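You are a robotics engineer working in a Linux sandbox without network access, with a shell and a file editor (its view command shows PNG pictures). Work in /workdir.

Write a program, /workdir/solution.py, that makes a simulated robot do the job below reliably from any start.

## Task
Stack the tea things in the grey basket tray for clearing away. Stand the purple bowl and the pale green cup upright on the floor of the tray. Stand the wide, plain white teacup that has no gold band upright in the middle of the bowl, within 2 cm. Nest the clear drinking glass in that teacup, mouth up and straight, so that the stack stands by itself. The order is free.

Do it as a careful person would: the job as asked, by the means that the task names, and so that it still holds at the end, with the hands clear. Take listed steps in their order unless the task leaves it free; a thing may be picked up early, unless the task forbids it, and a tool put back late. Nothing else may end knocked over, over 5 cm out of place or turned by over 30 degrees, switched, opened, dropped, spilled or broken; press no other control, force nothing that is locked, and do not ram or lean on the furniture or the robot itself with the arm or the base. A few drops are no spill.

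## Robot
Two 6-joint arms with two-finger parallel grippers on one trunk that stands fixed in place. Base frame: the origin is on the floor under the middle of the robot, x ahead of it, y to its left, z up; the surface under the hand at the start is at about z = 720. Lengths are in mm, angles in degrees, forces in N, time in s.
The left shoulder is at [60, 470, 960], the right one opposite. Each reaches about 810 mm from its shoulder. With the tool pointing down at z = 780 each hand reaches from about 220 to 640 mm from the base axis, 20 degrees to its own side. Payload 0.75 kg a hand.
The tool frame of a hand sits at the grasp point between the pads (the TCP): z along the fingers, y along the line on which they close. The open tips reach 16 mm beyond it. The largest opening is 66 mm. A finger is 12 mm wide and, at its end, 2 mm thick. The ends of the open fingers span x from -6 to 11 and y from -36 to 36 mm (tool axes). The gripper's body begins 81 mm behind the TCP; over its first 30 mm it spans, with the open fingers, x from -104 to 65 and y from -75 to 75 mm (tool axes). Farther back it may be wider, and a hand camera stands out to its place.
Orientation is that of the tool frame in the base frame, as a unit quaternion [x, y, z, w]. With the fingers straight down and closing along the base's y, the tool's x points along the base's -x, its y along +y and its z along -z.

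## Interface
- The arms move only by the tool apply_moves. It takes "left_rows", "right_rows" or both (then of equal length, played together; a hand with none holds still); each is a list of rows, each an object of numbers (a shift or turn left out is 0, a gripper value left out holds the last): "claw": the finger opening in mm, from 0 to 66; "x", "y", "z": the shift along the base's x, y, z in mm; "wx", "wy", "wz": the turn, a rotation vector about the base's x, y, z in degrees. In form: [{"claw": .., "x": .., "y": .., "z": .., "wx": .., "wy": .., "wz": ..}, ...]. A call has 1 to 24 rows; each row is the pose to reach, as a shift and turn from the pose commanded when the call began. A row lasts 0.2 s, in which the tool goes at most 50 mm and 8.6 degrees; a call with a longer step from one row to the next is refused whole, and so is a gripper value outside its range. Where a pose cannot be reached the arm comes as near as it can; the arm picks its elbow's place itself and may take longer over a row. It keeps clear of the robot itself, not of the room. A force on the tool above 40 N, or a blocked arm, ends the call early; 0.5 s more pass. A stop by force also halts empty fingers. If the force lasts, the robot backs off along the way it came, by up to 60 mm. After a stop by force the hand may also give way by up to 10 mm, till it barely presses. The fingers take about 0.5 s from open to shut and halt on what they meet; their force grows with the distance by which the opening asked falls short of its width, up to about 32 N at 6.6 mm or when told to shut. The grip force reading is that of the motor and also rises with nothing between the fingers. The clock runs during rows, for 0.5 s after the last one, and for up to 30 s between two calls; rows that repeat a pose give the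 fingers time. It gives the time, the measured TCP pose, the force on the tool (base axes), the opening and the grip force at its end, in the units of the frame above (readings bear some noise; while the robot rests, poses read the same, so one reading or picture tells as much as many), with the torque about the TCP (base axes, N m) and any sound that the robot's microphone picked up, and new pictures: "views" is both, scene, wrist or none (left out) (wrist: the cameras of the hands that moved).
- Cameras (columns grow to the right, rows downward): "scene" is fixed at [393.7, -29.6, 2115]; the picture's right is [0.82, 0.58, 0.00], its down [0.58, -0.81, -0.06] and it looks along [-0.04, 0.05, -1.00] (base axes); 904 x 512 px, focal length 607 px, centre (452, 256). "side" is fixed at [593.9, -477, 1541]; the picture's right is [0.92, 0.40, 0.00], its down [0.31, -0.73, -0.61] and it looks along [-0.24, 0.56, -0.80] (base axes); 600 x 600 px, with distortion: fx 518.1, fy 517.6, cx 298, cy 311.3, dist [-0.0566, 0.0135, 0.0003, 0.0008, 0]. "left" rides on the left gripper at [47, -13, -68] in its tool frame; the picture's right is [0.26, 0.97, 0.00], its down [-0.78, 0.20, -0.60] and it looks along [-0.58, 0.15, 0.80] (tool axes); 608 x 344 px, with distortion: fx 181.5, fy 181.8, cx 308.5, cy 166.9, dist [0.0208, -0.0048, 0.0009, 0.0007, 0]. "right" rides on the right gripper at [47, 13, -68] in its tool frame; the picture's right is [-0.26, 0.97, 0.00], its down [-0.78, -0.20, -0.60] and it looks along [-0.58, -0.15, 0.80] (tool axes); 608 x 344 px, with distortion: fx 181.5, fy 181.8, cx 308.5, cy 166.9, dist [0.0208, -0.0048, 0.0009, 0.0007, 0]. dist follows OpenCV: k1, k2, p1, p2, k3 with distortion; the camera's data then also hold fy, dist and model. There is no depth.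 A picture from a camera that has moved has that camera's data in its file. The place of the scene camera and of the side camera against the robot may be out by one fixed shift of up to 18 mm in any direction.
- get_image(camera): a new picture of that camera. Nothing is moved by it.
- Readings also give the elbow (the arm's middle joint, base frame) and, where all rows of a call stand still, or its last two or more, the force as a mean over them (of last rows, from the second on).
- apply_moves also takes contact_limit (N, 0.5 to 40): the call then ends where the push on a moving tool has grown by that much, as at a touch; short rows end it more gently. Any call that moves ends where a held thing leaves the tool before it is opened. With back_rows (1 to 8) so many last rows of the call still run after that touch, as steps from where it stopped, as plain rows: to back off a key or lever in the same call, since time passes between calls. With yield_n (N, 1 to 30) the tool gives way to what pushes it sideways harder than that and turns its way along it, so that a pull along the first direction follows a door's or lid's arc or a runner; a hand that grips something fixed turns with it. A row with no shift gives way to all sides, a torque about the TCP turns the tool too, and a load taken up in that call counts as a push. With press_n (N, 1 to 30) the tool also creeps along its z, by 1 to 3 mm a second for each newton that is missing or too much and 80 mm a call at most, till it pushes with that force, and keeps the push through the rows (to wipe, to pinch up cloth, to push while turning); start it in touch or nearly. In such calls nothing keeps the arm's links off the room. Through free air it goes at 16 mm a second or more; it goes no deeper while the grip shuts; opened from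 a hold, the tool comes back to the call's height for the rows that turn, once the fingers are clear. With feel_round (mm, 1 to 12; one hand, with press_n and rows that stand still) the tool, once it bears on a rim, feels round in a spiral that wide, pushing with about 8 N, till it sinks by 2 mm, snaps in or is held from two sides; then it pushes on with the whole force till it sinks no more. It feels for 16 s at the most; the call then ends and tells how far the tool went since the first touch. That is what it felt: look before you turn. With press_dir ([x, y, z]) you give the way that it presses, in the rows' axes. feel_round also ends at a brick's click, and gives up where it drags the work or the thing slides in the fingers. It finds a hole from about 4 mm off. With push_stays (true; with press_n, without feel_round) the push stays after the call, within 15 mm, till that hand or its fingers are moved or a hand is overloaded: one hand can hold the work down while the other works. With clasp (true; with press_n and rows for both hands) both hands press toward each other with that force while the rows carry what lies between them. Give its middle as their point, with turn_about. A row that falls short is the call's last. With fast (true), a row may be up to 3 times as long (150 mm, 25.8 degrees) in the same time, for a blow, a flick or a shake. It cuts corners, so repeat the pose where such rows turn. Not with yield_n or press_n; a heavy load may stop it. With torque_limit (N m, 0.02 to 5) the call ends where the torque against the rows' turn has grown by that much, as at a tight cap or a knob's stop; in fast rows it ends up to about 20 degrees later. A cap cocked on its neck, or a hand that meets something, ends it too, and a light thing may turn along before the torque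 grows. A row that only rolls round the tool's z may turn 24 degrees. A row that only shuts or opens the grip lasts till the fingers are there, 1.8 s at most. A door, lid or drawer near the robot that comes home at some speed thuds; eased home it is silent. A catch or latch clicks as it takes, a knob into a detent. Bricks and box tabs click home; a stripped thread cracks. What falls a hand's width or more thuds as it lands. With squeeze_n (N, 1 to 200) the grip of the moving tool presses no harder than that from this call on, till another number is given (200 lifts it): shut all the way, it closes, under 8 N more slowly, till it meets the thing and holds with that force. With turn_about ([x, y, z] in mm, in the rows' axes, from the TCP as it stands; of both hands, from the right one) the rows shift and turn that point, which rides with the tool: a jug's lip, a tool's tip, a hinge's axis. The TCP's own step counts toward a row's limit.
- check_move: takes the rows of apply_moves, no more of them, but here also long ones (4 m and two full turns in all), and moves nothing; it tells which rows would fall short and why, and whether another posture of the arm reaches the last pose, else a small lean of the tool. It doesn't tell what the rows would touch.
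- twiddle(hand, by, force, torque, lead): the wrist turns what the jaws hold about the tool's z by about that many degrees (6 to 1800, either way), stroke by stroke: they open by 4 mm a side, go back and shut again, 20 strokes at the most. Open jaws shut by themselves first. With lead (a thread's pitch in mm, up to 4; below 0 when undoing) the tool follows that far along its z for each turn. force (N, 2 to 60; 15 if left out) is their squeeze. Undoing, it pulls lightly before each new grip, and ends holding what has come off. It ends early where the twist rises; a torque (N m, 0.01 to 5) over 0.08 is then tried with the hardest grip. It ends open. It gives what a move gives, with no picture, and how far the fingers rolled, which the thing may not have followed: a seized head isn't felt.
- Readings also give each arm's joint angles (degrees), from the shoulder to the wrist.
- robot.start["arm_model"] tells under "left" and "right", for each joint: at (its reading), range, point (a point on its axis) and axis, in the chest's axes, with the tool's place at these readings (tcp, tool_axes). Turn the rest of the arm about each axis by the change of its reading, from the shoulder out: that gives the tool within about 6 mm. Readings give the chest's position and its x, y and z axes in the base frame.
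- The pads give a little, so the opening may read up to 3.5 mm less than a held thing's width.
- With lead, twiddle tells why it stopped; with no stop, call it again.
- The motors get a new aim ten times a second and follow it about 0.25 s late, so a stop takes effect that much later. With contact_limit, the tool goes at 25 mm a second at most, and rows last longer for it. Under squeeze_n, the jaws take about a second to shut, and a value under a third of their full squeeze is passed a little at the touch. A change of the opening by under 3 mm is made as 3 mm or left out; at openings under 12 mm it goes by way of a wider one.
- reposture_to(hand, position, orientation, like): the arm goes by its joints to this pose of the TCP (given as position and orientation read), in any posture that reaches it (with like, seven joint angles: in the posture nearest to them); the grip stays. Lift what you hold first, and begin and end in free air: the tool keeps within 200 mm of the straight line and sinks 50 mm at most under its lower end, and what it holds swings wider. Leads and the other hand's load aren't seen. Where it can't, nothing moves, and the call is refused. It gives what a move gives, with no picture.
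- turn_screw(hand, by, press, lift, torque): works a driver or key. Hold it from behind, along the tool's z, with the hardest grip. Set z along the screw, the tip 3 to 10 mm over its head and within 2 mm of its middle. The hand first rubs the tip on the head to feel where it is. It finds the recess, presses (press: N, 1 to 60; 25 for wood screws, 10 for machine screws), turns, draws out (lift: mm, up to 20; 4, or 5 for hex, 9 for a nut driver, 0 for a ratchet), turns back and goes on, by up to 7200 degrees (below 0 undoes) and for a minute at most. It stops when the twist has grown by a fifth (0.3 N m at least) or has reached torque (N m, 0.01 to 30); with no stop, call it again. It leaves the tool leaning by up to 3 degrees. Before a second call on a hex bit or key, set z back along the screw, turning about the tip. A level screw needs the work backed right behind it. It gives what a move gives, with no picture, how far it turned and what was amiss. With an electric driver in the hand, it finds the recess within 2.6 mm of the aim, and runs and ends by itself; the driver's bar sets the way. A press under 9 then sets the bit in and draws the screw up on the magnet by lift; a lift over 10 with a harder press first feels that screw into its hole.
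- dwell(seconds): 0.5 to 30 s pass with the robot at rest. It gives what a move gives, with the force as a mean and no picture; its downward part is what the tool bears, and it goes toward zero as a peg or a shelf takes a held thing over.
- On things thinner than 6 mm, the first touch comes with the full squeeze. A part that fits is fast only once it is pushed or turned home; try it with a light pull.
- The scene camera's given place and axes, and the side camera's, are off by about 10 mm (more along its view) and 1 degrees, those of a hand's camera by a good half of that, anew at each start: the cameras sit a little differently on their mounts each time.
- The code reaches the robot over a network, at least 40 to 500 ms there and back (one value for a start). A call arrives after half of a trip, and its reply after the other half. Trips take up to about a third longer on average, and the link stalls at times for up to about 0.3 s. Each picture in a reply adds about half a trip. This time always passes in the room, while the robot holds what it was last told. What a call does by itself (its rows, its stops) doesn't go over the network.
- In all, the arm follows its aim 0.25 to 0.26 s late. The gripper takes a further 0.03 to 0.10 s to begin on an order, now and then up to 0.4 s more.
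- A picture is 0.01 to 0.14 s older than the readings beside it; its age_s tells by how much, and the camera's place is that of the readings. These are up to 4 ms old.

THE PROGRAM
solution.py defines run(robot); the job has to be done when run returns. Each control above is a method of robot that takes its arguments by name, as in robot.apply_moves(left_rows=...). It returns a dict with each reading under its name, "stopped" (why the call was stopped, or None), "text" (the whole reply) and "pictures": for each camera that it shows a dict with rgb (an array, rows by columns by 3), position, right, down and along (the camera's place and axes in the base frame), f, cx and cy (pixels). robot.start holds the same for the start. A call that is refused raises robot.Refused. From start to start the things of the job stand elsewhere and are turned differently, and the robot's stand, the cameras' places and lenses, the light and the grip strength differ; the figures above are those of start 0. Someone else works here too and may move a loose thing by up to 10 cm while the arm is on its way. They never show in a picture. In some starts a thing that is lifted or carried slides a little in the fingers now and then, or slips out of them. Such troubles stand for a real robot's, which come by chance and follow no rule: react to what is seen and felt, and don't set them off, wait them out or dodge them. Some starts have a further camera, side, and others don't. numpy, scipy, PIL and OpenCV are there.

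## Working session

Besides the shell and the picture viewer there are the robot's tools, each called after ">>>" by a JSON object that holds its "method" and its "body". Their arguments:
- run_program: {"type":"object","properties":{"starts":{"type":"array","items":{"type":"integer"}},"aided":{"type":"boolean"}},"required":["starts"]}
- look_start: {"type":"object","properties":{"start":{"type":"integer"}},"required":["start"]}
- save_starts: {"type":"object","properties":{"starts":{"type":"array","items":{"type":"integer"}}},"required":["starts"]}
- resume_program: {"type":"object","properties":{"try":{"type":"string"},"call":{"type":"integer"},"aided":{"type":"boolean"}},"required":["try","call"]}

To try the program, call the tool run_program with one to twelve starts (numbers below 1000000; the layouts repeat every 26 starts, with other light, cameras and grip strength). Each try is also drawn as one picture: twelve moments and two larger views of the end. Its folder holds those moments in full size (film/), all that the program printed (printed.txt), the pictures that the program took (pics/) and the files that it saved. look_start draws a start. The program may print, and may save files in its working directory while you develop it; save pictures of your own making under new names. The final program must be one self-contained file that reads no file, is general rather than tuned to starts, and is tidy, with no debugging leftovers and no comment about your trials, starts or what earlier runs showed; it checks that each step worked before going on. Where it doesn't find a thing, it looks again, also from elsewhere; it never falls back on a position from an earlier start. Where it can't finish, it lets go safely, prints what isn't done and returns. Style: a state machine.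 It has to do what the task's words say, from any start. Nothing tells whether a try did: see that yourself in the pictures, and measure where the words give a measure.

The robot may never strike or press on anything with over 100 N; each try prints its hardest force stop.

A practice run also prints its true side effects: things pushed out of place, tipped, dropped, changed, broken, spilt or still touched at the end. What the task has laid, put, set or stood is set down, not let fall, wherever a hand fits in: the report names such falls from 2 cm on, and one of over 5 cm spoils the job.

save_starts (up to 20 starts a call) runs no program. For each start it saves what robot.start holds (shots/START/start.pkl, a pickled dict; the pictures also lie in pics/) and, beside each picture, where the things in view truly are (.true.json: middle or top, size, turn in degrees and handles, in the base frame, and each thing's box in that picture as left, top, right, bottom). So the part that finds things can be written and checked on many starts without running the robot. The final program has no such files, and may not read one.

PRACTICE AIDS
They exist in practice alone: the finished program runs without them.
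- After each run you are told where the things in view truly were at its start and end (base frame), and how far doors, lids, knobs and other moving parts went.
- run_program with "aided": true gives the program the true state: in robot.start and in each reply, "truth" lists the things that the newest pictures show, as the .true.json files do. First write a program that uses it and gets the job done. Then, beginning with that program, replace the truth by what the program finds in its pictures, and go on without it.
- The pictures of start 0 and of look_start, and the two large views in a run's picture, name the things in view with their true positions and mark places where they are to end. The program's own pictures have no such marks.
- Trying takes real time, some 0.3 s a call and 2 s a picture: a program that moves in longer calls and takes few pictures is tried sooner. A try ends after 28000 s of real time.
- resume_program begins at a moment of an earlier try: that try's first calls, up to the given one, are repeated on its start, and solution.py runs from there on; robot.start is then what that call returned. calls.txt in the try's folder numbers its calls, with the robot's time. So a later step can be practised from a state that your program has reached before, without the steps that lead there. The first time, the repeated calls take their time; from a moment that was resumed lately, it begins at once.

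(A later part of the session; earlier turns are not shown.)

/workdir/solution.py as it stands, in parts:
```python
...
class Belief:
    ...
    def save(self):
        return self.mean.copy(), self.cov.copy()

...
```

View /workdir/runs/053_start310/film.png

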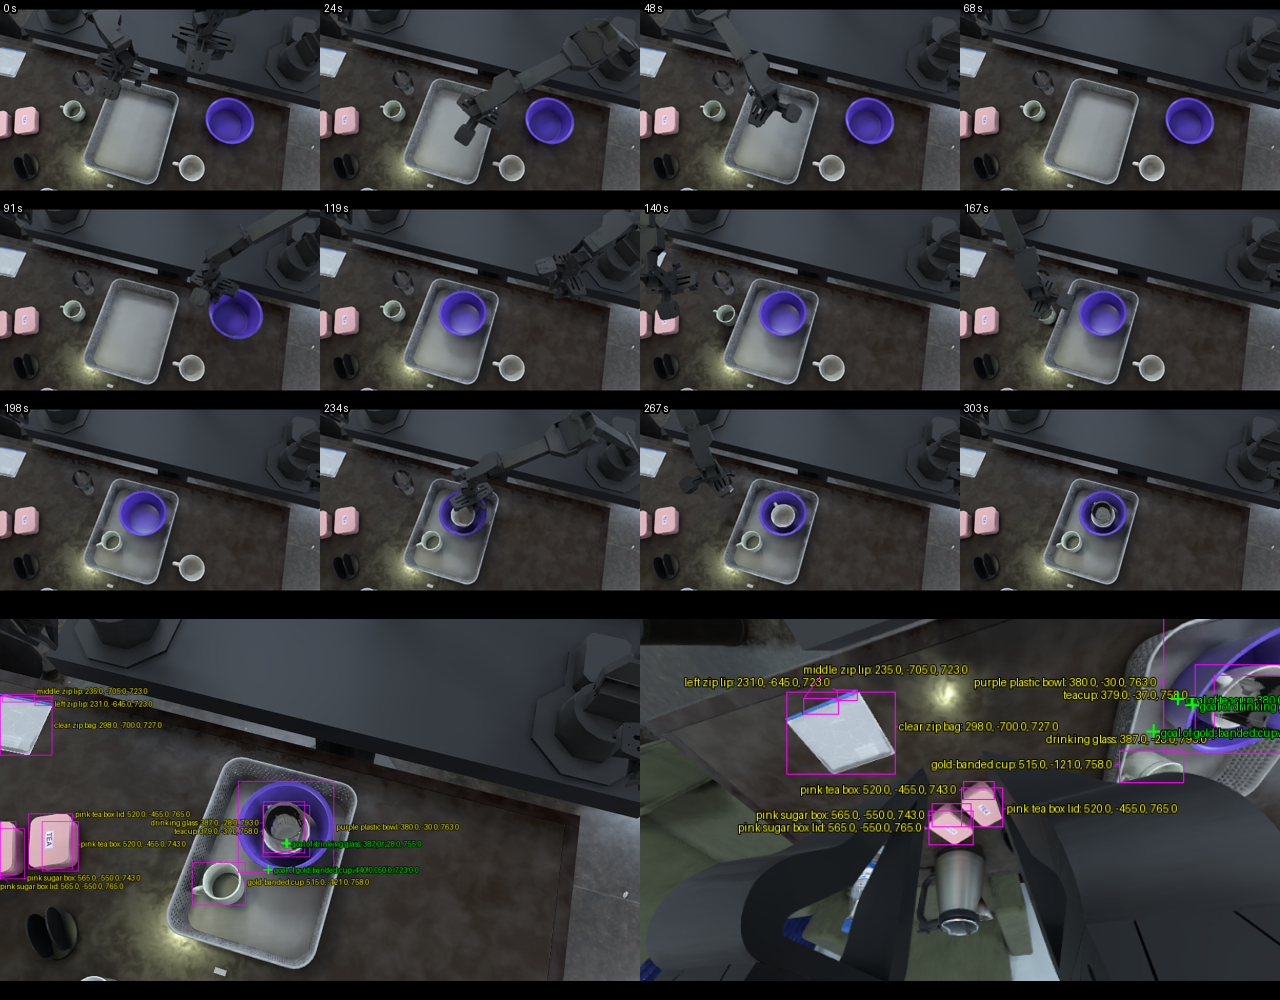

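>>> {"method": "run_program", "body": {"starts": [312,313,314,315,316,317,318,319,320,321,322,323]}}

```text
start 312: the program ran to its end; ended at 291 s after 158 calls; force stops 0; side effects: none; picture: runs/054_start312/film.png
truly, at the start (base frame, mm): purple plastic bowl middle [323.0, 320.0, 760.0], turned -24.0 degrees; grey basket tray top [441.0, -38.0, 723.0], turned -91.0 degrees; gold-banded cup middle [435.0, -304.0, 755.0], turned -90.0 degrees; teacup middle [520.0, 178.0, 751.0], turned -90.0 degrees; purple tub top [323.0, 320.0, 724.0], turned -24.0 degrees; drinking glass middle [320.0, -290.0, 774.0], turned -90.0 degrees; teacup top [520.0, 190.0, 727.0], turned -90.0 degrees; grey basket tray middle [441.0, -38.0, 754.0], turned -91.0 degrees; paper napkin middle [627.0, 353.0, 725.0], its own corners [[582.0, 407.0, 724.0], [599.0, 290.0, 725.0], [672.0, 300.0, 725.0], [656.0, 417.0, 725.0]], 100% lying open
truly, at the end (base frame, mm): purple plastic bowl middle [383.0, -18.0, 763.0], turned -160.0 degrees; grey basket tray top [441.0, -38.0, 723.0], turned -91.0 degrees; gold-banded cup middle [525.0, -92.0, 758.0], turned 18.0 degrees; teacup middle [381.0, -26.0, 758.0], turned -133.0 degrees; purple tub top [383.0, -18.0, 727.0], turned -160.0 degrees; drinking glass middle [389.0, -18.0, 793.0], turned 43.0 degrees; teacup top [389.0, -18.0, 734.0], turned -133.0 degrees; pink tea box lid middle [520.0, -455.0, 765.0], turned 25.0 degrees; left zip lip middle [231.0, -645.0, 723.0], turned -86.0 degrees; pink tea box middle [520.0, -455.0, 743.0], turned 25.0 degrees; clear zip bag middle [298.0, -700.0, 727.0]; middle zip lip middle [235.0, -705.0, 723.0], turned -86.0 degrees; pink sugar box lid middle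 [565.0, -550.0, 765.0], turned 28.0 degrees; bag clip catch middle [505.0, -622.0, 725.0], turned to -0.0 degrees (shut 0.0, open 35.0); pink sugar box middle [565.0, -550.0, 743.0], turned 28.0 degrees; bag clip arm middle [482.0, -664.0, 725.0], turned to 0.0 degrees (shut 0.0, open 70.0)
truly, parts that move: bag clip catch turns from 0 (shut) to 35 (open) degrees: -0 at the start, -0 to -0 on the way, -0 at the end; bag clip arm turns from 0 (shut) to 70 (open) degrees: 0 at the start, 0 to 0 on the way, 0 at the end

start 313: the program ran to its end; ended at 325 s after 155 calls; force stops 0; side effects: none; picture: runs/054_start313/film.png
truly, at the start (base frame, mm): purple plastic bowl middle [329.0, 299.0, 760.0], turned 62.0 degrees; grey basket tray top [440.0, 0.0, 723.0], turned -90.0 degrees; gold-banded cup middle [435.0, -254.0, 755.0], turned -90.0 degrees; teacup middle [520.0, 228.0, 751.0], turned -90.0 degrees; purple tub top [329.0, 299.0, 724.0], turned 62.0 degrees; drinking glass middle [320.0, -240.0, 774.0], turned -90.0 degrees; teacup top [520.0, 240.0, 727.0], turned -90.0 degrees; grey basket tray middle [440.0, 0.0, 754.0], turned -90.0 degrees
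truly, at the end (base frame, mm): purple plastic bowl middle [377.0, -4.0, 763.0], turned -74.0 degrees; grey basket tray top [440.0, 0.0, 723.0], turned -90.0 degrees; gold-banded cup middle [524.0, -52.0, 758.0], turned 32.0 degrees; teacup middle [374.0, -16.0, 758.0], turned -117.0 degrees; purple tub top [377.0, -4.0, 727.0], turned -74.0 degrees; drinking glass middle [380.0, -5.0, 793.0], turned 14.0 degrees; teacup top [380.0, -6.0, 734.0], turned -117.0 degrees; left zip lip middle [231.0, -595.0, 723.0], turned -86.0 degrees; pink tea box lid middle [520.0, -405.0, 765.0], turned 25.0 degrees; clear zip bag middle [298.0, -650.0, 727.0]; middle zip lip middle [235.0, -655.0, 723.0], turned -86.0 degrees; pink tea box middle [520.0, -405.0, 743.0], turned 25.0 degrees; pink sugar box lid middle [565.0, -500.0, 765.0], turned 28.0 degrees; bag clip catch middle [505.0, -572.0, 725.0], turned to -0.0 degrees (shut 0.0, open 35.0); bag clip arm middle [482.0, -614.0, 725.0], turned to 0.0 degrees (shut 0.0, open 70.0); right zip lip middle [239.0, -714.0, 723.0], turned -86.0 degrees
truly, parts that move: bag clip catch turns from 0 (shut) to 35 (open) degrees: -0 at the start, -0 to -0 on the way, -0 at the end; bag clip arm turns from 0 (shut) to 70 (open) degrees: 0 at the start, 0 to 0 on the way, 0 at the end

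start 314: the program ran to its end; ended at 304 s after 162 calls; force stops 0; side effects: none; picture: runs/054_start314/film.png
truly, at the start (base frame, mm): purple plastic bowl middle [325.0, 306.0, 760.0], turned -27.0 degrees; grey basket tray top [440.0, 0.0, 723.0], turned -90.0 degrees; gold-banded cup middle [435.0, -254.0, 755.0], turned -90.0 degrees; teacup middle [520.0, 228.0, 751.0], turned -90.0 degrees; purple tub top [325.0, 306.0, 724.0], turned -27.0 degrees; drinking glass middle [320.0, -240.0, 774.0], turned -90.0 degrees; teacup top [520.0, 240.0, 727.0], turned -90.0 degrees; grey basket tray middle [440.0, 0.0, 754.0], turned -90.0 degrees; pink tea box lid middle [520.0, -405.0, 765.0], turned 25.0 degrees; small paper scrap middle [654.0, -23.0, 721.0], its own corners [[649.0, -12.0, 721.0], [649.0, -34.0, 721.0], [659.0, -34.0, 721.0], [659.0, -12.0, 720.0]], 100% lying open; pink tea box middle [520.0, -405.0, 743.0], turned 25.0 degrees
truly, at the end (base frame, mm): purple plastic bowl middle [375.0, 5.0, 763.0], turned -162.0 degrees; grey basket tray top [440.0, 0.0, 723.0], turned -90.0 degrees; gold-banded cup middle [520.0, -56.0, 758.0], turned 16.0 degrees; teacup middle [376.0, -5.0, 758.0], turned -117.0 degrees; purple tub top [375.0, 5.0, 727.0], turned -162.0 degrees; drinking glass middle [382.0, 5.0, 793.0], turned 12.0 degrees; teacup top [381.0, 5.0, 734.0], turned -117.0 degrees; left zip lip middle [231.0, -595.0, 723.0], turned -86.0 degrees; pink tea box lid middle [520.0, -405.0, 765.0], turned 25.0 degrees; clear zip bag middle [298.0, -650.0, 727.0]; middle zip lip middle [235.0, -655.0, 723.0], turned -86.0 degrees; pink tea box middle [520.0, -405.0, 743.0], turned 25.0 degrees; pink sugar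 box lid middle [565.0, -500.0, 765.0], turned 28.0 degrees; bag clip catch middle [505.0, -572.0, 725.0], turned to -0.0 degrees (shut 0.0, open 35.0); bag clip arm middle [482.0, -613.0, 725.0], turned to 0.0 degrees (shut 0.0, open 70.0); right zip lip middle [239.0, -714.0, 723.0], turned -86.0 degrees
truly, parts that move: bag clip catch turns from 0 (shut) to 35 (open) degrees: -0 at the start, -0 to -0 on the way, -0 at the end; bag clip arm turns from 0 (shut) to 70 (open) degrees: 0 at the start, 0 to 0 on the way, 0 at the end

start 315: the program ran to its end; ended at 311 s after 160 calls; force stops 0; side effects: none; picture: runs/054_start315/film.png
truly, at the start (base frame, mm): purple plastic bowl middle [340.0, 277.0, 760.0], turned -121.0 degrees; grey basket tray top [376.0, -15.0, 723.0], turned -94.0 degrees; gold-banded cup middle [435.0, -254.0, 755.0], turned -90.0 degrees; teacup middle [520.0, 228.0, 751.0], turned -90.0 degrees; purple tub top [340.0, 277.0, 724.0], turned -121.0 degrees; drinking glass middle [320.0, -240.0, 774.0], turned -90.0 degrees; teacup top [520.0, 240.0, 727.0], turned -90.0 degrees; grey basket tray middle [376.0, -15.0, 754.0], turned -94.0 degrees; small paper scrap middle [654.0, -23.0, 721.0], its own corners [[649.0, -12.0, 721.0], [649.0, -34.0, 721.0], [659.0, -34.0, 721.0], [659.0, -12.0, 720.0]], 100% lying open; pink tea box lid middle [520.0, -405.0, 765.0], turned 25.0 degrees
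truly, at the end (base frame, mm): purple plastic bowl middle [319.0, 1.0, 763.0], turned -122.0 degrees; grey basket tray top [376.0, -15.0, 723.0], turned -94.0 degrees; gold-banded cup middle [464.0, -71.0, 758.0], turned 29.0 degrees; teacup middle [321.0, -9.0, 758.0], turned -118.0 degrees; purple tub top [319.0, 1.0, 727.0], turned -122.0 degrees; drinking glass middle [327.0, 2.0, 793.0], turned -27.0 degrees; teacup top [327.0, 2.0, 734.0], turned -118.0 degrees; left zip lip middle [231.0, -595.0, 723.0], turned -86.0 degrees; clear zip bag middle [298.0, -650.0, 727.0]; pink tea box lid middle [520.0, -405.0, 765.0], turned 25.0 degrees; middle zip lip middle [235.0, -655.0, 723.0], turned -86.0 degrees; pink tea box middle [520.0, -405.0, 743.0], turned 25.0 degrees; pink sugar box lid middle [565.0, -500.0, 765.0], turned 28.0 degrees; right zip lip middle [239.0, -714.0, 723.0], turned -86.0 degrees; bag clip arm middle [482.0, -613.0, 725.0], turned to 0.0 degrees (shut 0.0, open 70.0); pink sugar box middle [565.0, -500.0, 743.0], turned 28.0 degrees
truly, parts that move: bag clip catch turns from 0 (shut) to 35 (open) degrees: -0 at the start, -0 to -0 on the way, -0 at the end; bag clip arm turns from 0 (shut) to 70 (open) degrees: 0 at the start, 0 to 0 on the way, 0 at the end

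start 316: the program ran to its end; ended at 333 s after 172 calls; force stops 0; side effects: none; picture: runs/054_start316/film.png
truly, at the start (base frame, mm): purple plastic bowl middle [314.0, 345.0, 760.0], turned -143.0 degrees; grey basket tray top [413.0, -83.0, 723.0], turned 82.0 degrees; gold-banded cup middle [435.0, -304.0, 755.0], turned -90.0 degrees; teacup middle [520.0, 178.0, 751.0], turned -90.0 degrees; purple tub top [314.0, 345.0, 724.0], turned -143.0 degrees; drinking glass middle [320.0, -290.0, 774.0], turned -90.0 degrees; teacup top [520.0, 190.0, 727.0], turned -90.0 degrees; grey basket tray middle [413.0, -83.0, 754.0], turned 82.0 degrees; small paper scrap middle [654.0, -73.0, 721.0], its own corners [[649.0, -62.0, 721.0], [649.0, -84.0, 721.0], [659.0, -84.0, 721.0], [659.0, -62.0, 720.0]], 100% lying open; paper napkin middle [627.0, 354.0, 725.0], its own corners [[582.0, 407.0, 724.0], [599.0, 290.0, 725.0], [672.0, 300.0, 725.0], [656.0, 417.0, 725.0]], 100% lying open; paper napkin middle [630.0, 357.0, 724.0], its own corners [[587.0, 412.0, 724.0], [599.0, 294.0, 724.0], [673.0, 302.0, 724.0], [660.0, 419.0, 724.0]], 100% lying open; paper napkin middle [636.0, 349.0, 724.0], its own corners [[599.0, 408.0, 724.0], [599.0, 290.0, 724.0], [673.0, 290.0, 724.0], [673.0, 408.0, 724.0]], 100% lying open
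truly, at the end (base frame, mm): purple plastic bowl middle [353.0, -53.0, 763.0], turned -39.0 degrees; grey basket tray top [413.0, -83.0, 723.0], turned 82.0 degrees; gold-banded cup middle [490.0, -152.0, 758.0], turned -28.0 degrees; teacup middle [351.0, -62.0, 758.0], turned -135.0 degrees; purple tub top [353.0, -53.0, 727.0], turned -39.0 degrees; drinking glass middle [360.0, -53.0, 793.0], turned -29.0 degrees; teacup top [360.0, -53.0, 734.0], turned -135.0 degrees; pink tea box lid middle [520.0, -455.0, 765.0], turned 25.0 degrees; left zip lip middle [231.0, -645.0, 723.0], turned -86.0 degrees; pink tea box middle [520.0, -455.0, 743.0], turned 25.0 degrees; clear zip bag middle [298.0, -700.0, 727.0]; middle zip lip middle [235.0, -705.0, 723.0], turned -86.0 degrees; pink sugar box lid middle [565.0, -550.0, 765.0], turned 28.0 degrees; bag clip catch middle [505.0, -622.0, 725.0], turned to -0.0 degrees (shut 0.0, open 35.0); pink sugar box middle [565.0, -550.0, 743.0], turned 28.0 degrees; bag clip arm middle [482.0, -663.0, 725.0], turned to 0.0 degrees (shut 0.0, open 70.0)
truly, parts that move: bag clip catch turns from 0 (shut) to 35 (open) degrees: -0 at the start, -0 to -0 on the way, -0 at the end; bag clip arm turns from 0 (shut) to 70 (open) degrees: 0 at the start, 0 to 0 on the way, 0 at the end
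approach: the purple bowl is not where it was

start 317: the program ran to its end; ended at 295 s after 159 calls; force stops 0; side effects: none; picture: runs/054_start317/film.png
truly, at the start (base frame, mm): purple plastic bowl middle [324.0, 354.0, 760.0], turned 135.0 degrees; grey basket tray top [448.0, -22.0, 723.0], turned -79.0 degrees; gold-banded cup middle [435.0, -254.0, 755.0], turned -90.0 degrees; teacup middle [520.0, 228.0, 751.0], turned -90.0 degrees; purple tub top [324.0, 354.0, 724.0], turned 135.0 degrees; drinking glass middle [320.0, -240.0, 774.0], turned -90.0 degrees; teacup top [520.0, 240.0, 727.0], turned -90.0 degrees; grey basket tray middle [448.0, -22.0, 754.0], turned -79.0 degrees; pink tea box lid middle [520.0, -405.0, 765.0], turned 25.0 degrees; small paper scrap middle [654.0, -23.0, 721.0], its own corners [[649.0, -12.0, 721.0], [649.0, -34.0, 721.0], [659.0, -34.0, 721.0], [659.0, -12.0, 720.0]], 100% lying open
truly, at the end (base frame, mm): purple plastic bowl middle [380.0, -14.0, 763.0], turned 163.0 degrees; grey basket tray top [448.0, -22.0, 723.0], turned -79.0 degrees; gold-banded cup middle [535.0, -63.0, 758.0], turned 20.0 degrees; teacup middle [383.0, -23.0, 758.0], turned -118.0 degrees; purple tub top [380.0, -14.0, 727.0], turned 163.0 degrees; drinking glass middle [388.0, -12.0, 793.0], turned 33.0 degrees; teacup top [388.0, -12.0, 734.0], turned -118.0 degrees; left zip lip middle [231.0, -595.0, 723.0], turned -86.0 degrees; clear zip bag middle [298.0, -650.0, 727.0]; pink tea box lid middle [520.0, -405.0, 765.0], turned 25.0 degrees; middle zip lip middle [235.0, -655.0, 723.0], turned -86.0 degrees; pink tea box middle [520.0, -405.0, 743.0], turned 25.0 degrees; pink sugar box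 lid middle [565.0, -500.0, 765.0], turned 28.0 degrees; bag clip catch middle [505.0, -572.0, 725.0], turned to -0.0 degrees (shut 0.0, open 35.0); bag clip arm middle [482.0, -614.0, 725.0], turned to 0.0 degrees (shut 0.0, open 70.0); right zip lip middle [239.0, -714.0, 723.0], turned -86.0 degrees
truly, parts that move: bag clip catch turns from 0 (shut) to 35 (open) degrees: -0 at the start, -0 to -0 on the way, -0 at the end; bag clip arm turns from 0 (shut) to 70 (open) degrees: 0 at the start, 0 to 0 on the way, 0 at the end

start 318: the program ran to its end; ended at 301 s after 158 calls; force stops 0; side effects: none; picture: runs/054_start318/film.png
truly, at the start (base frame, mm): purple plastic bowl middle [340.0, 282.0, 760.0], turned 152.0 degrees; grey basket tray top [467.0, -19.0, 723.0], turned -91.0 degrees; gold-banded cup middle [435.0, -254.0, 755.0], turned -90.0 degrees; teacup middle [520.0, 228.0, 751.0], turned -90.0 degrees; purple tub top [340.0, 282.0, 724.0], turned 152.0 degrees; drinking glass middle [320.0, -240.0, 774.0], turned -90.0 degrees; teacup top [520.0, 240.0, 727.0], turned -90.0 degrees; grey basket tray middle [467.0, -19.0, 754.0], turned -91.0 degrees; small paper scrap middle [654.0, -23.0, 721.0], its own corners [[649.0, -12.0, 721.0], [649.0, -34.0, 721.0], [659.0, -34.0, 721.0], [659.0, -12.0, 720.0]], 100% lying open
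truly, at the end (base frame, mm): purple plastic bowl middle [406.0, -2.0, 763.0], turned 33.0 degrees; grey basket tray top [467.0, -19.0, 723.0], turned -91.0 degrees; gold-banded cup middle [538.0, -79.0, 758.0], turned 39.0 degrees; teacup middle [409.0, -11.0, 758.0], turned -117.0 degrees; purple tub top [406.0, -2.0, 727.0], turned 33.0 degrees; drinking glass middle [414.0, 0.0, 793.0], turned 25.0 degrees; teacup top [414.0, 0.0, 734.0], turned -117.0 degrees; left zip lip middle [231.0, -595.0, 723.0], turned -86.0 degrees; clear zip bag middle [298.0, -650.0, 727.0]; pink tea box lid middle [520.0, -405.0, 765.0], turned 25.0 degrees; middle zip lip middle [235.0, -655.0, 723.0], turned -86.0 degrees; pink tea box middle [520.0, -405.0, 743.0], turned 25.0 degrees; pink sugar box lid middle [565.0, -500.0, 765.0], turned 28.0 degrees; right zip lip middle [239.0, -714.0, 723.0], turned -86.0 degrees; bag clip arm middle [482.0, -614.0, 725.0], turned to 0.0 degrees (shut 0.0, open 70.0); yellow bag clip middle [483.0, -619.0, 725.0], turned 62.0 degrees
truly, parts that move: bag clip catch turns from 0 (shut) to 35 (open) degrees: -0 at the start, -0 to -0 on the way, -0 at the end; bag clip arm turns from 0 (shut) to 70 (open) degrees: 0 at the start, 0 to 0 on the way, 0 at the end

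start 319: the program ran to its end; ended at 284 s after 159 calls; force stops 0; side effects: none; picture: runs/054_start319/film.png
truly, at the start (base frame, mm): purple plastic bowl middle [319.0, 280.0, 760.0], turned -168.0 degrees; grey basket tray top [453.0, -52.0, 723.0], turned 93.0 degrees; gold-banded cup middle [435.0, -304.0, 755.0], turned -90.0 degrees; teacup middle [520.0, 178.0, 751.0], turned -90.0 degrees; purple tub top [319.0, 280.0, 724.0], turned -168.0 degrees; drinking glass middle [320.0, -290.0, 774.0], turned -90.0 degrees; teacup top [520.0, 190.0, 727.0], turned -90.0 degrees; grey basket tray middle [453.0, -52.0, 754.0], turned 93.0 degrees
truly, at the end (base frame, mm): purple plastic bowl middle [389.0, -26.0, 763.0], turned 71.0 degrees; grey basket tray top [453.0, -52.0, 723.0], turned 93.0 degrees; gold-banded cup middle [529.0, -103.0, 758.0], turned 20.0 degrees; teacup middle [387.0, -38.0, 758.0], turned -133.0 degrees; purple tub top [389.0, -26.0, 727.0], turned 71.0 degrees; drinking glass middle [396.0, -29.0, 793.0], turned 32.0 degrees; teacup top [395.0, -29.0, 734.0], turned -133.0 degrees; left zip lip middle [231.0, -645.0, 723.0], turned -86.0 degrees; pink tea box lid middle [520.0, -455.0, 765.0], turned 25.0 degrees; pink tea box middle [520.0, -455.0, 743.0], turned 25.0 degrees; clear zip bag middle [298.0, -700.0, 727.0]; middle zip lip middle [235.0, -705.0, 723.0], turned -86.0 degrees; pink sugar box lid middle [565.0, -550.0, 765.0], turned 28.0 degrees; bag clip catch middle [505.0, -622.0, 725.0], turned to -0.0 degrees (shut 0.0, open 35.0); bag clip arm middle [482.0, -663.0, 725.0], turned to 0.0 degrees (shut 0.0, open 70.0); pink sugar box middle [565.0, -550.0, 743.0], turned 28.0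 degrees
truly, parts that move: bag clip catch turns from 0 (shut) to 35 (open) degrees: -0 at the start, -0 to -0 on the way, -0 at the end; bag clip arm turns from 0 (shut) to 70 (open) degrees: 0 at the start, 0 to 0 on the way, 0 at the end

start 320: the program ran to its end; ended at 339 s after 162 calls; force stops 0; side effects: none; picture: runs/054_start320/film.png
truly, at the start (base frame, mm): purple plastic bowl middle [364.0, 344.0, 760.0], turned 4.0 degrees; grey basket tray top [400.0, 2.0, 723.0], turned 88.0 degrees; gold-banded cup middle [435.0, -254.0, 755.0], turned -90.0 degrees; teacup middle [520.0, 228.0, 751.0], turned -90.0 degrees; purple tub top [364.0, 344.0, 724.0], turned 4.0 degrees; drinking glass middle [320.0, -240.0, 774.0], turned -90.0 degrees; teacup top [520.0, 240.0, 727.0], turned -90.0 degrees; grey basket tray middle [400.0, 2.0, 754.0], turned 88.0 degrees; small paper scrap middle [654.0, -23.0, 721.0], its own corners [[649.0, -12.0, 721.0], [649.0, -34.0, 721.0], [659.0, -34.0, 721.0], [659.0, -12.0, 720.0]], 100% lying open; pink tea box lid middle [520.0, -405.0, 765.0], turned 25.0 degrees
truly, at the end (base frame, mm): purple plastic bowl middle [340.0, 2.0, 763.0], turned -146.0 degrees; grey basket tray top [400.0, 2.0, 723.0], turned 88.0 degrees; gold-banded cup middle [491.0, -53.0, 758.0], turned 25.0 degrees; teacup middle [343.0, -7.0, 758.0], turned -118.0 degrees; purple tub top [340.0, 2.0, 727.0], turned -146.0 degrees; drinking glass middle [349.0, 4.0, 793.0], turned -4.0 degrees; teacup top [349.0, 4.0, 734.0], turned -118.0 degrees; left zip lip middle [231.0, -595.0, 723.0], turned -86.0 degrees; clear zip bag middle [298.0, -650.0, 727.0]; pink tea box lid middle [520.0, -405.0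, 765.0], turned 25.0 degrees; middle zip lip middle [235.0, -655.0, 723.0], turned -86.0 degrees; pink tea box middle [520.0, -405.0, 743.0], turned 25.0 degrees; pink sugar box lid middle [565.0, -500.0, 765.0], turned 28.0 degrees; bag clip catch middle [505.0, -572.0, 725.0], turned to -0.0 degrees (shut 0.0, open 35.0); right zip lip middle [239.0, -714.0, 723.0], turned -86.0 degrees; bag clip arm middle [482.0, -614.0, 725.0], turned to 0.0 degrees (shut 0.0, open 70.0)
truly, parts that move: bag clip catch turns from 0 (shut) to 35 (open) degrees: -0 at the start, -0 to -0 on the way, -0 at the end; bag clip arm turns from 0 (shut) to 70 (open) degrees: 0 at the start, 0 to 0 on the way, 0 at the end

start 321: the program ran to its end; ended at 323 s after 157 calls; force stops 0; side effects: none; picture: runs/054_start321/film.png
truly, at the start (base frame, mm): purple plastic bowl middle [321.0, 372.0, 760.0], turned 56.0 degrees; grey basket tray top [460.0, -11.0, 723.0], turned -90.0 degrees; gold-banded cup middle [435.0, -254.0, 755.0], turned -90.0 degrees; teacup middle [520.0, 228.0, 751.0], turned -90.0 degrees; purple tub top [321.0, 372.0, 724.0], turned 56.0 degrees; drinking glass middle [320.0, -240.0, 774.0], turned -90.0 degrees; teacup top [520.0, 240.0, 727.0], turned -90.0 degrees; grey basket tray middle [460.0, -11.0, 754.0], turned -90.0 degrees
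truly, at the end (base frame, mm): purple plastic bowl middle [398.0, -3.0, 763.0], turned -109.0 degrees; grey basket tray top [460.0, -11.0, 723.0], turned -90.0 degrees; gold-banded cup middle [537.0, -67.0, 758.0], turned 38.0 degrees; teacup middle [399.0, -14.0, 758.0], turned -118.0 degrees; purple tub top [398.0, -3.0, 727.0], turned -109.0 degrees; drinking glass middle [405.0, -3.0, 793.0], turned 30.0 degrees; teacup top [405.0, -3.0, 734.0], turned -118.0 degrees; left zip lip middle [231.0, -595.0, 723.0], turned -86.0 degrees; clear zip bag middle [298.0, -650.0, 727.0]; pink tea box lid middle [520.0, -405.0, 765.0], turned 25.0 degrees; middle zip lip middle [235.0, -655.0, 723.0], turned -86.0 degrees; pink tea box middle [520.0, -405.0, 743.0], turned 25.0 degrees; pink sugar box lid middle [565.0, -500.0, 765.0], turned 28.0 degrees; right zip lip middle [239.0, -714.0, 723.0], turned -86.0 degrees; bag clip arm middle [482.0, -613.0, 725.0], turned to 0.0 degrees (shut 0.0, open 70.0); yellow bag clip middle [483.0, -619.0, 725.0], turned 62.0 degrees
truly, parts that move: kettle lid turns from 0 (shut) to 82 (open) degrees: -0 at the start, -0 to -0 on the way, -0 at the end; bag clip arm turns from 0 (shut) to 70 (open) degrees: 0 at the start, 0 to 0 on the way, 0 at the end; bag clip catch turns from 0 (shut) to 35 (open) degrees: -0 at the start, -0 to -0 on the way, -0 at the end

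start 322: the program ran to its end; ended at 291 s after 155 calls; force stops 0; side effects: none; picture: runs/054_start322/film.png
truly, at the start (base frame, mm): purple plastic bowl middle [338.0, 367.0, 760.0], turned 134.0 degrees; grey basket tray top [417.0, -38.0, 723.0], turned -92.0 degrees; gold-banded cup middle [435.0, -254.0, 755.0], turned -90.0 degrees; teacup middle [520.0, 228.0, 751.0], turned -90.0 degrees; purple tub top [338.0, 367.0, 724.0], turned 134.0 degrees; drinking glass middle [320.0, -240.0, 774.0], turned -90.0 degrees; teacup top [520.0, 240.0, 727.0], turned -90.0 degrees; grey basket tray middle [417.0, -38.0, 754.0], turned -92.0 degrees; small paper scrap middle [654.0, -23.0, 721.0], its own corners [[649.0, -12.0, 721.0], [649.0, -34.0, 721.0], [659.0, -34.0, 721.0], [659.0, -12.0, 720.0]], 100% lying open; pink tea box lid middle [520.0, -405.0, 765.0], turned 25.0 degrees; pink tea box middle [520.0, -405.0, 743.0], turned 25.0 degrees; black napkin holder middle [675.0, -335.0, 757.0], turned -140.0 degrees; gold-banded cup middle [750.0, -214.0, 755.0], turned -90.0 degrees
truly, at the end (base frame, mm): purple plastic bowl middle [361.0, -15.0, 763.0], turned 149.0 degrees; grey basket tray top [417.0, -38.0, 723.0], turned -92.0 degrees; gold-banded cup middle [497.0, -88.0, 758.0], turned 55.0 degrees; teacup middle [363.0, -24.0, 758.0], turned -119.0 degrees; purple tub top [361.0, -15.0, 727.0], turned 149.0 degrees; drinking glass middle [369.0, -14.0, 793.0], turned -15.0 degrees; teacup top [369.0, -14.0, 734.0], turned -119.0 degrees; left zip lip middle [231.0, -595.0, 723.0], turned -86.0 degrees; clear zip bag middle [298.0, -650.0, 727.0]; pink tea box lid middle [520.0, -405.0, 765.0], turned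 25.0 degrees; middle zip lip middle [235.0, -655.0, 723.0], turned -86.0 degrees; pink tea box middle [520.0, -405.0, 743.0], turned 25.0 degrees; pink sugar box lid middle [565.0, -500.0, 765.0], turned 28.0 degrees; right zip lip middle [239.0, -714.0, 723.0], turned -86.0 degrees; bag clip catch middle [505.0, -572.0, 725.0], turned to -0.0 degrees (shut 0.0, open 35.0); bag clip arm middle [482.0, -613.0, 725.0], turned to 0.0 degrees (shut 0.0, open 70.0)
truly, parts that move: bag clip catch turns from 0 (shut) to 35 (open) degrees: -0 at the start, -0 to -0 on the way, -0 at the end; bag clip arm turns from 0 (shut) to 70 (open) degrees: 0 at the start, 0 to 0 on the way, 0 at the end

start 323: the program ran to its end; ended at 279 s after 158 calls; force stops 0; side effects: none; picture: runs/054_start323/film.png
truly, at the start (base frame, mm): purple plastic bowl middle [312.0, 281.0, 760.0], turned 32.0 degrees; grey basket tray top [410.0, -17.0, 723.0], turned 86.0 degrees; gold-banded cup middle [435.0, -254.0, 755.0], turned -90.0 degrees; teacup middle [520.0, 228.0, 751.0], turned -90.0 degrees; purple tub top [312.0, 281.0, 724.0], turned 32.0 degrees; drinking glass middle [320.0, -240.0, 774.0], turned -90.0 degrees; teacup top [520.0, 240.0, 727.0], turned -90.0 degrees; grey basket tray middle [410.0, -17.0, 754.0], turned 86.0 degrees; small paper scrap middle [654.0, -23.0, 721.0], its own corners [[649.0, -12.0, 721.0], [649.0, -34.0, 721.0], [659.0, -34.0, 721.0], [659.0, -12.0, 720.0]], 100% lying open
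truly, at the end (base frame, mm): purple plastic bowl middle [351.0, -2.0, 763.0], turned 47.0 degrees; grey basket tray top [410.0, -17.0, 723.0], turned 86.0 degrees; gold-banded cup middle [489.0, -72.0, 758.0], turned 35.0 degrees; teacup middle [354.0, -8.0, 758.0], turned -117.0 degrees; purple tub top [351.0, -2.0, 727.0], turned 47.0 degrees; drinking glass middle [359.0, 2.0, 793.0], turned 3.0 degrees; teacup top [359.0, 2.0, 734.0], turned -117.0 degrees; left zip lip middle [231.0, -595.0, 723.0], turned -86.0 degrees; pink tea box lid middle [520.0, -405.0, 765.0], turned 25.0 degrees; clear zip bag middle [298.0, -650.0, 727.0]; middle zip lip middle [235.0, -655.0, 723.0], turned -86.0 degrees; pink tea box middle [520.0, -405.0, 743.0], turned 25.0 degrees; pink sugar box lid middle [565.0, -500.0, 765.0], turned 28.0 degrees; bag clip catch middle [505.0, -572.0, 725.0], turned to -0.0 degrees (shut 0.0, open 35.0); bag clip arm middle [482.0, -614.0, 725.0], turned to 0.0 degrees (shut 0.0, open 70.0); right zip lip middle [239.0, -714.0, 723.0], turned -86.0 degrees
truly, parts that move: bag clip catch turns from 0 (shut) to 35 (open) degrees: -0 at the start, -0 to -0 on the way, -0 at the end; bag clip arm turns from 0 (shut) to 70 (open) degrees: 0 at the start, 0 to 0 on the way, 0 at the end
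```

```bash
cd /workdir && for d in runs/053_* runs/054_*; do echo "== $d: $(tr '\n' '|' < $d/printed.txt | cut -c1-250)"; done
python3 - <<'E'
from PIL import Image, ImageDraw
import glob
for run in ('053','054'):
    ds=sorted(glob.glob(f'runs/{run}_*'))
    W,H=480,300
    M=Image.new('RGB',(W*4,H*3))
    for i,d in enumerate(ds):
        fs=sorted(glob.glob(d+'/film/*'))
        if i==0: print([f.split('/')[-1] for f in fs])
        im=Image.open(d+'/film.png').convert('RGB').crop((960,400,1280,600)).resize((W,H),Image.LANCZOS)
        ImageDraw.Draw(im).text((200,2),d[-3:],fill='yellow')
        M.paste(im,((i%4)*W,(i//4)*H))
    M.save(f'ends_{run}.png')
E
cmp solution.py old/solution_053.py && echo same; grep -n "open(\|pickle\|truth\|imwrite\|\.save(" solution.py
```

```text
== runs/053_start300: approach: the pale green cup is not where it was|
== runs/053_start301: 
== runs/053_start302: 
== runs/053_start303: 
== runs/053_start304: approach: the white teacup is not where it was|
== runs/053_start305: 
== runs/053_start306: approach: the purple bowl is not where it was|
== runs/053_start307: 
== runs/053_start308: approach: the purple bowl is not where it was|
== runs/053_start309: approach: the purple bowl is not where it was|
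== runs/053_start310: approach: the pale green cup is not where it was|
== runs/053_start311: 
== runs/054_start312: 
== runs/054_start313: 
== runs/054_start314: 
== runs/054_start315: 
== runs/054_start316: approach: the purple bowl is not where it was|
== runs/054_start317: 
== runs/054_start318: 
== runs/054_start319: 
== runs/054_start320: 
== runs/054_start321: 
== runs/054_start322: 
== runs/054_start323: 
['00_0s.png', '01_24s.png', '02_48s.png', '03_68s.png', '04_91s.png', '05_111s.png', '06_137s.png', '07_154s.png', '08_196s.png', '09_238s.png', '10_271s.png', '11_305s.png']
['00_0s.png', '01_15s.png', '02_48s.png', '03_67s.png', '04_78s.png', '05_108s.png', '06_126s.png', '07_159s.png', '08_181s.png', '09_217s.png', '10_262s.png', '11_291s.png']
same
548:    (prior, cov), information = belief.save(), np.linalg.inv(belief.cov)
555:            most, best = sum(supports), belief.save()
985:            saved = self.belief.save()
998:        saved = self.belief.save()
1019:        saved = self.belief.save()
1123:        saved, known = self.belief.save(), set(self.known)
```

View /workdir/ends_053.png

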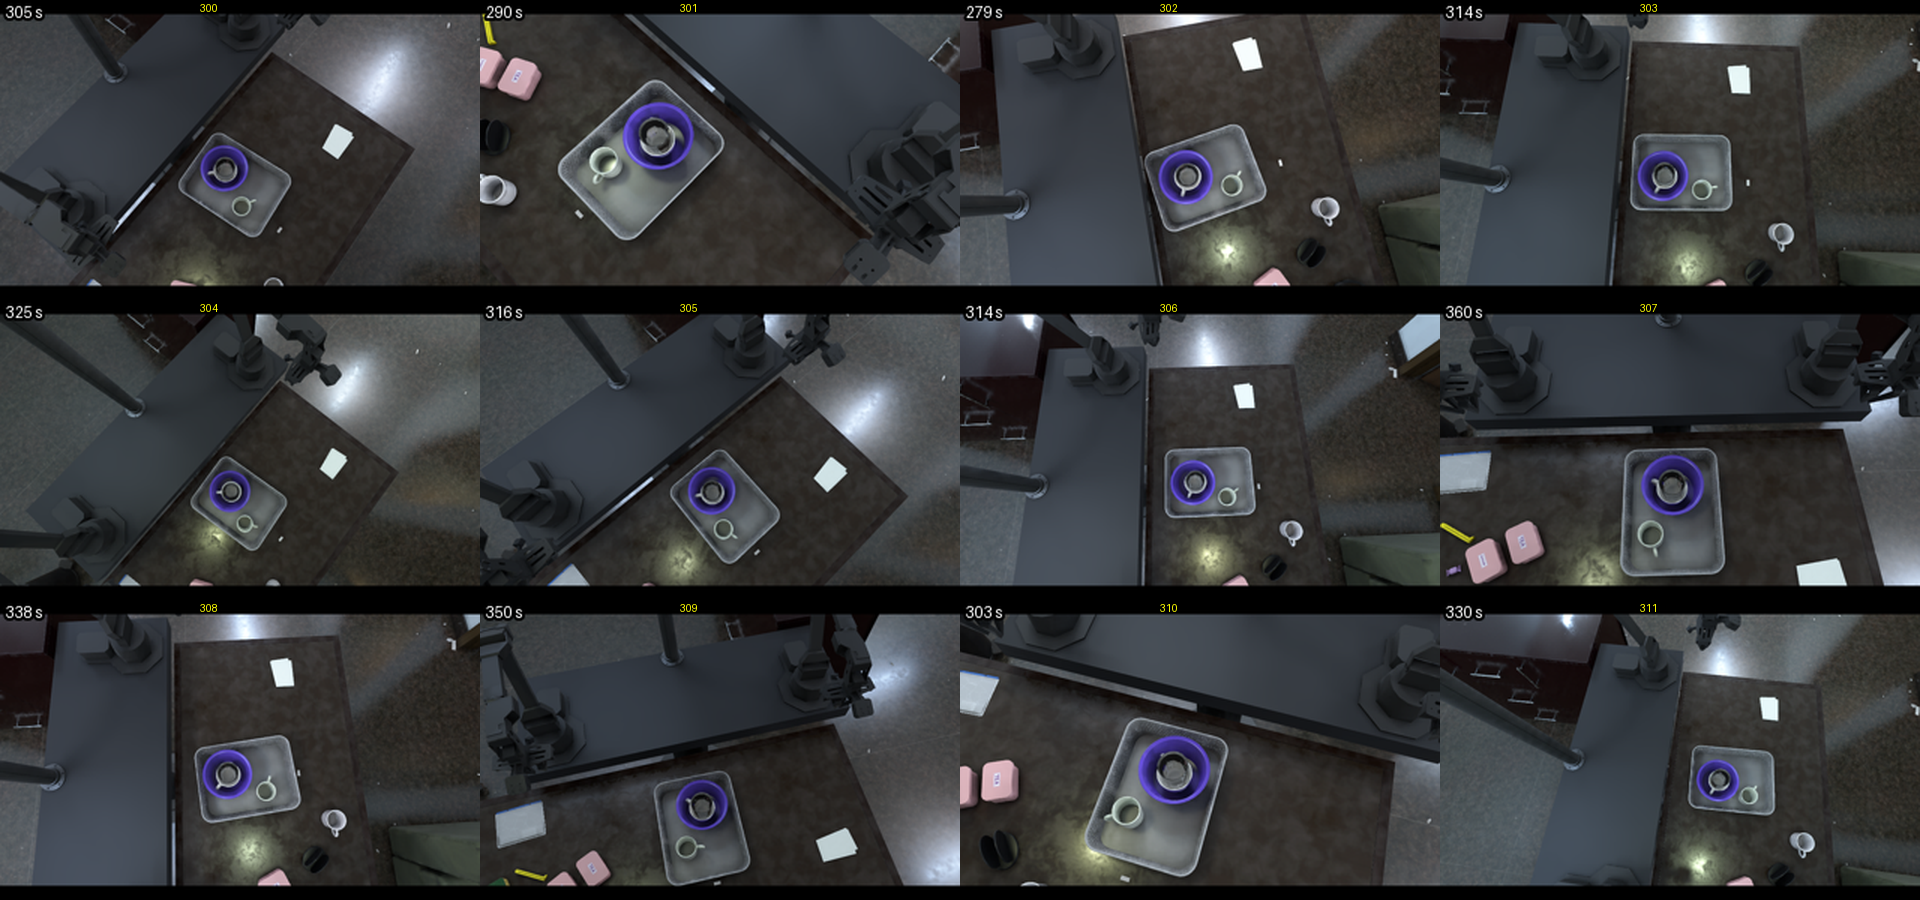

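View /workdir/ends_054.png

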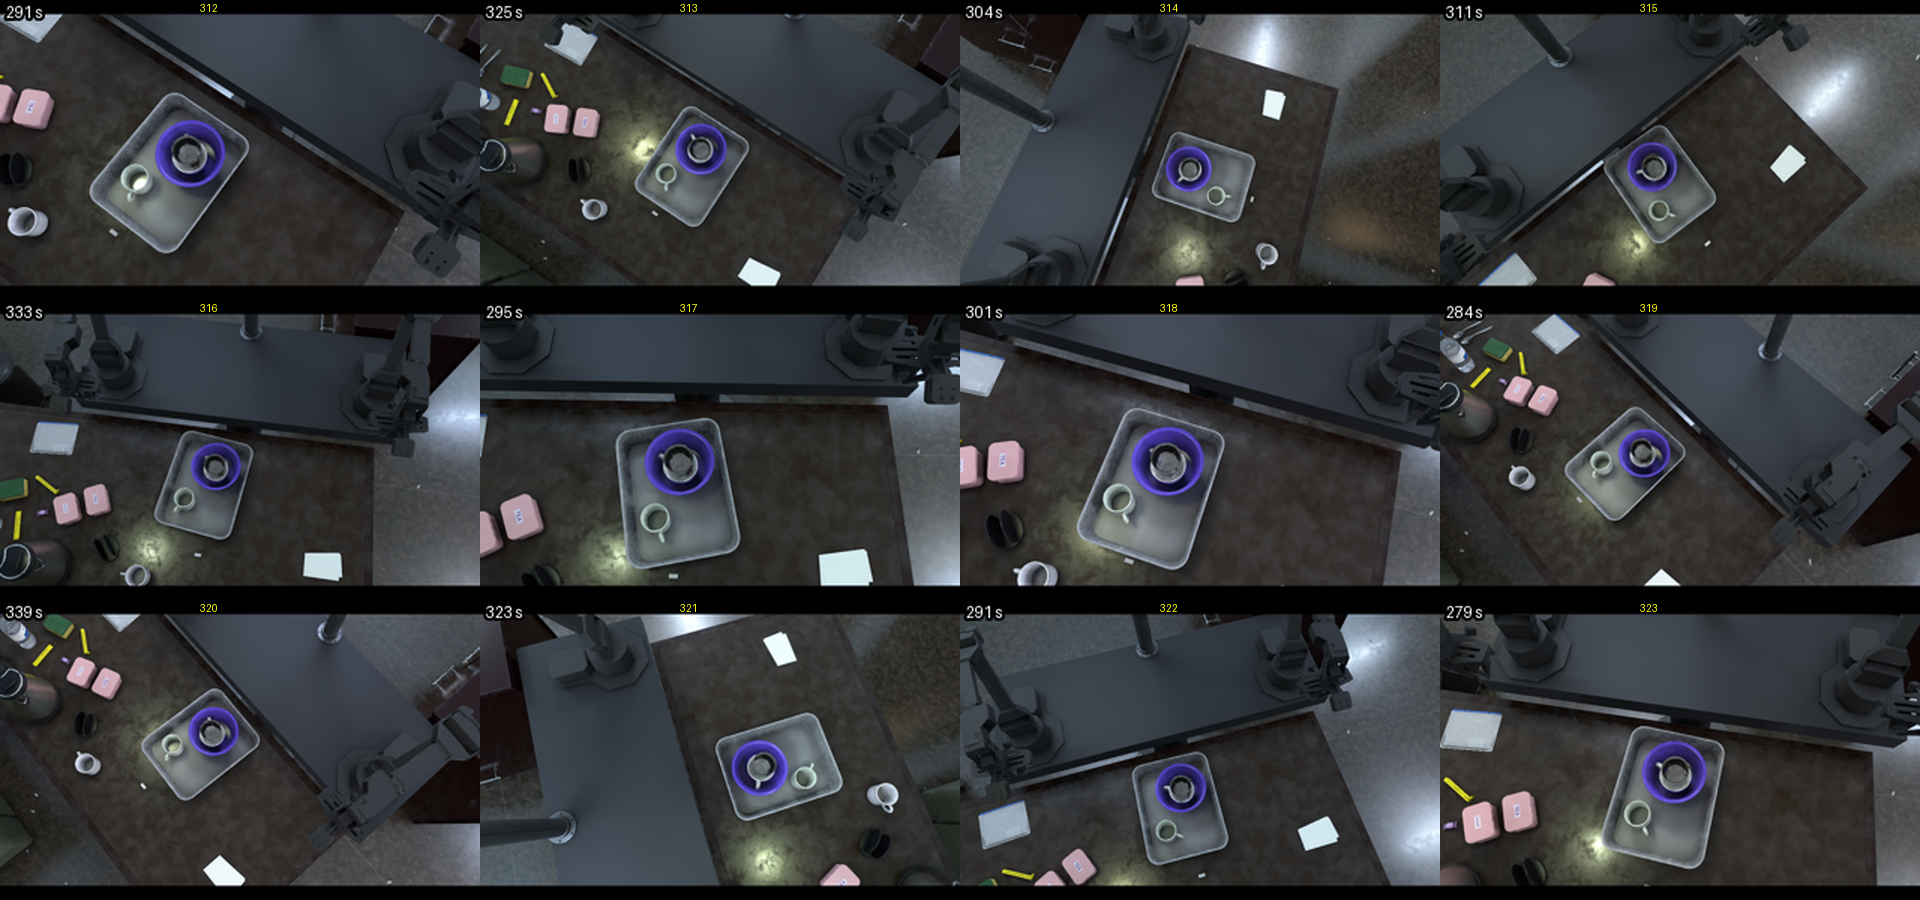

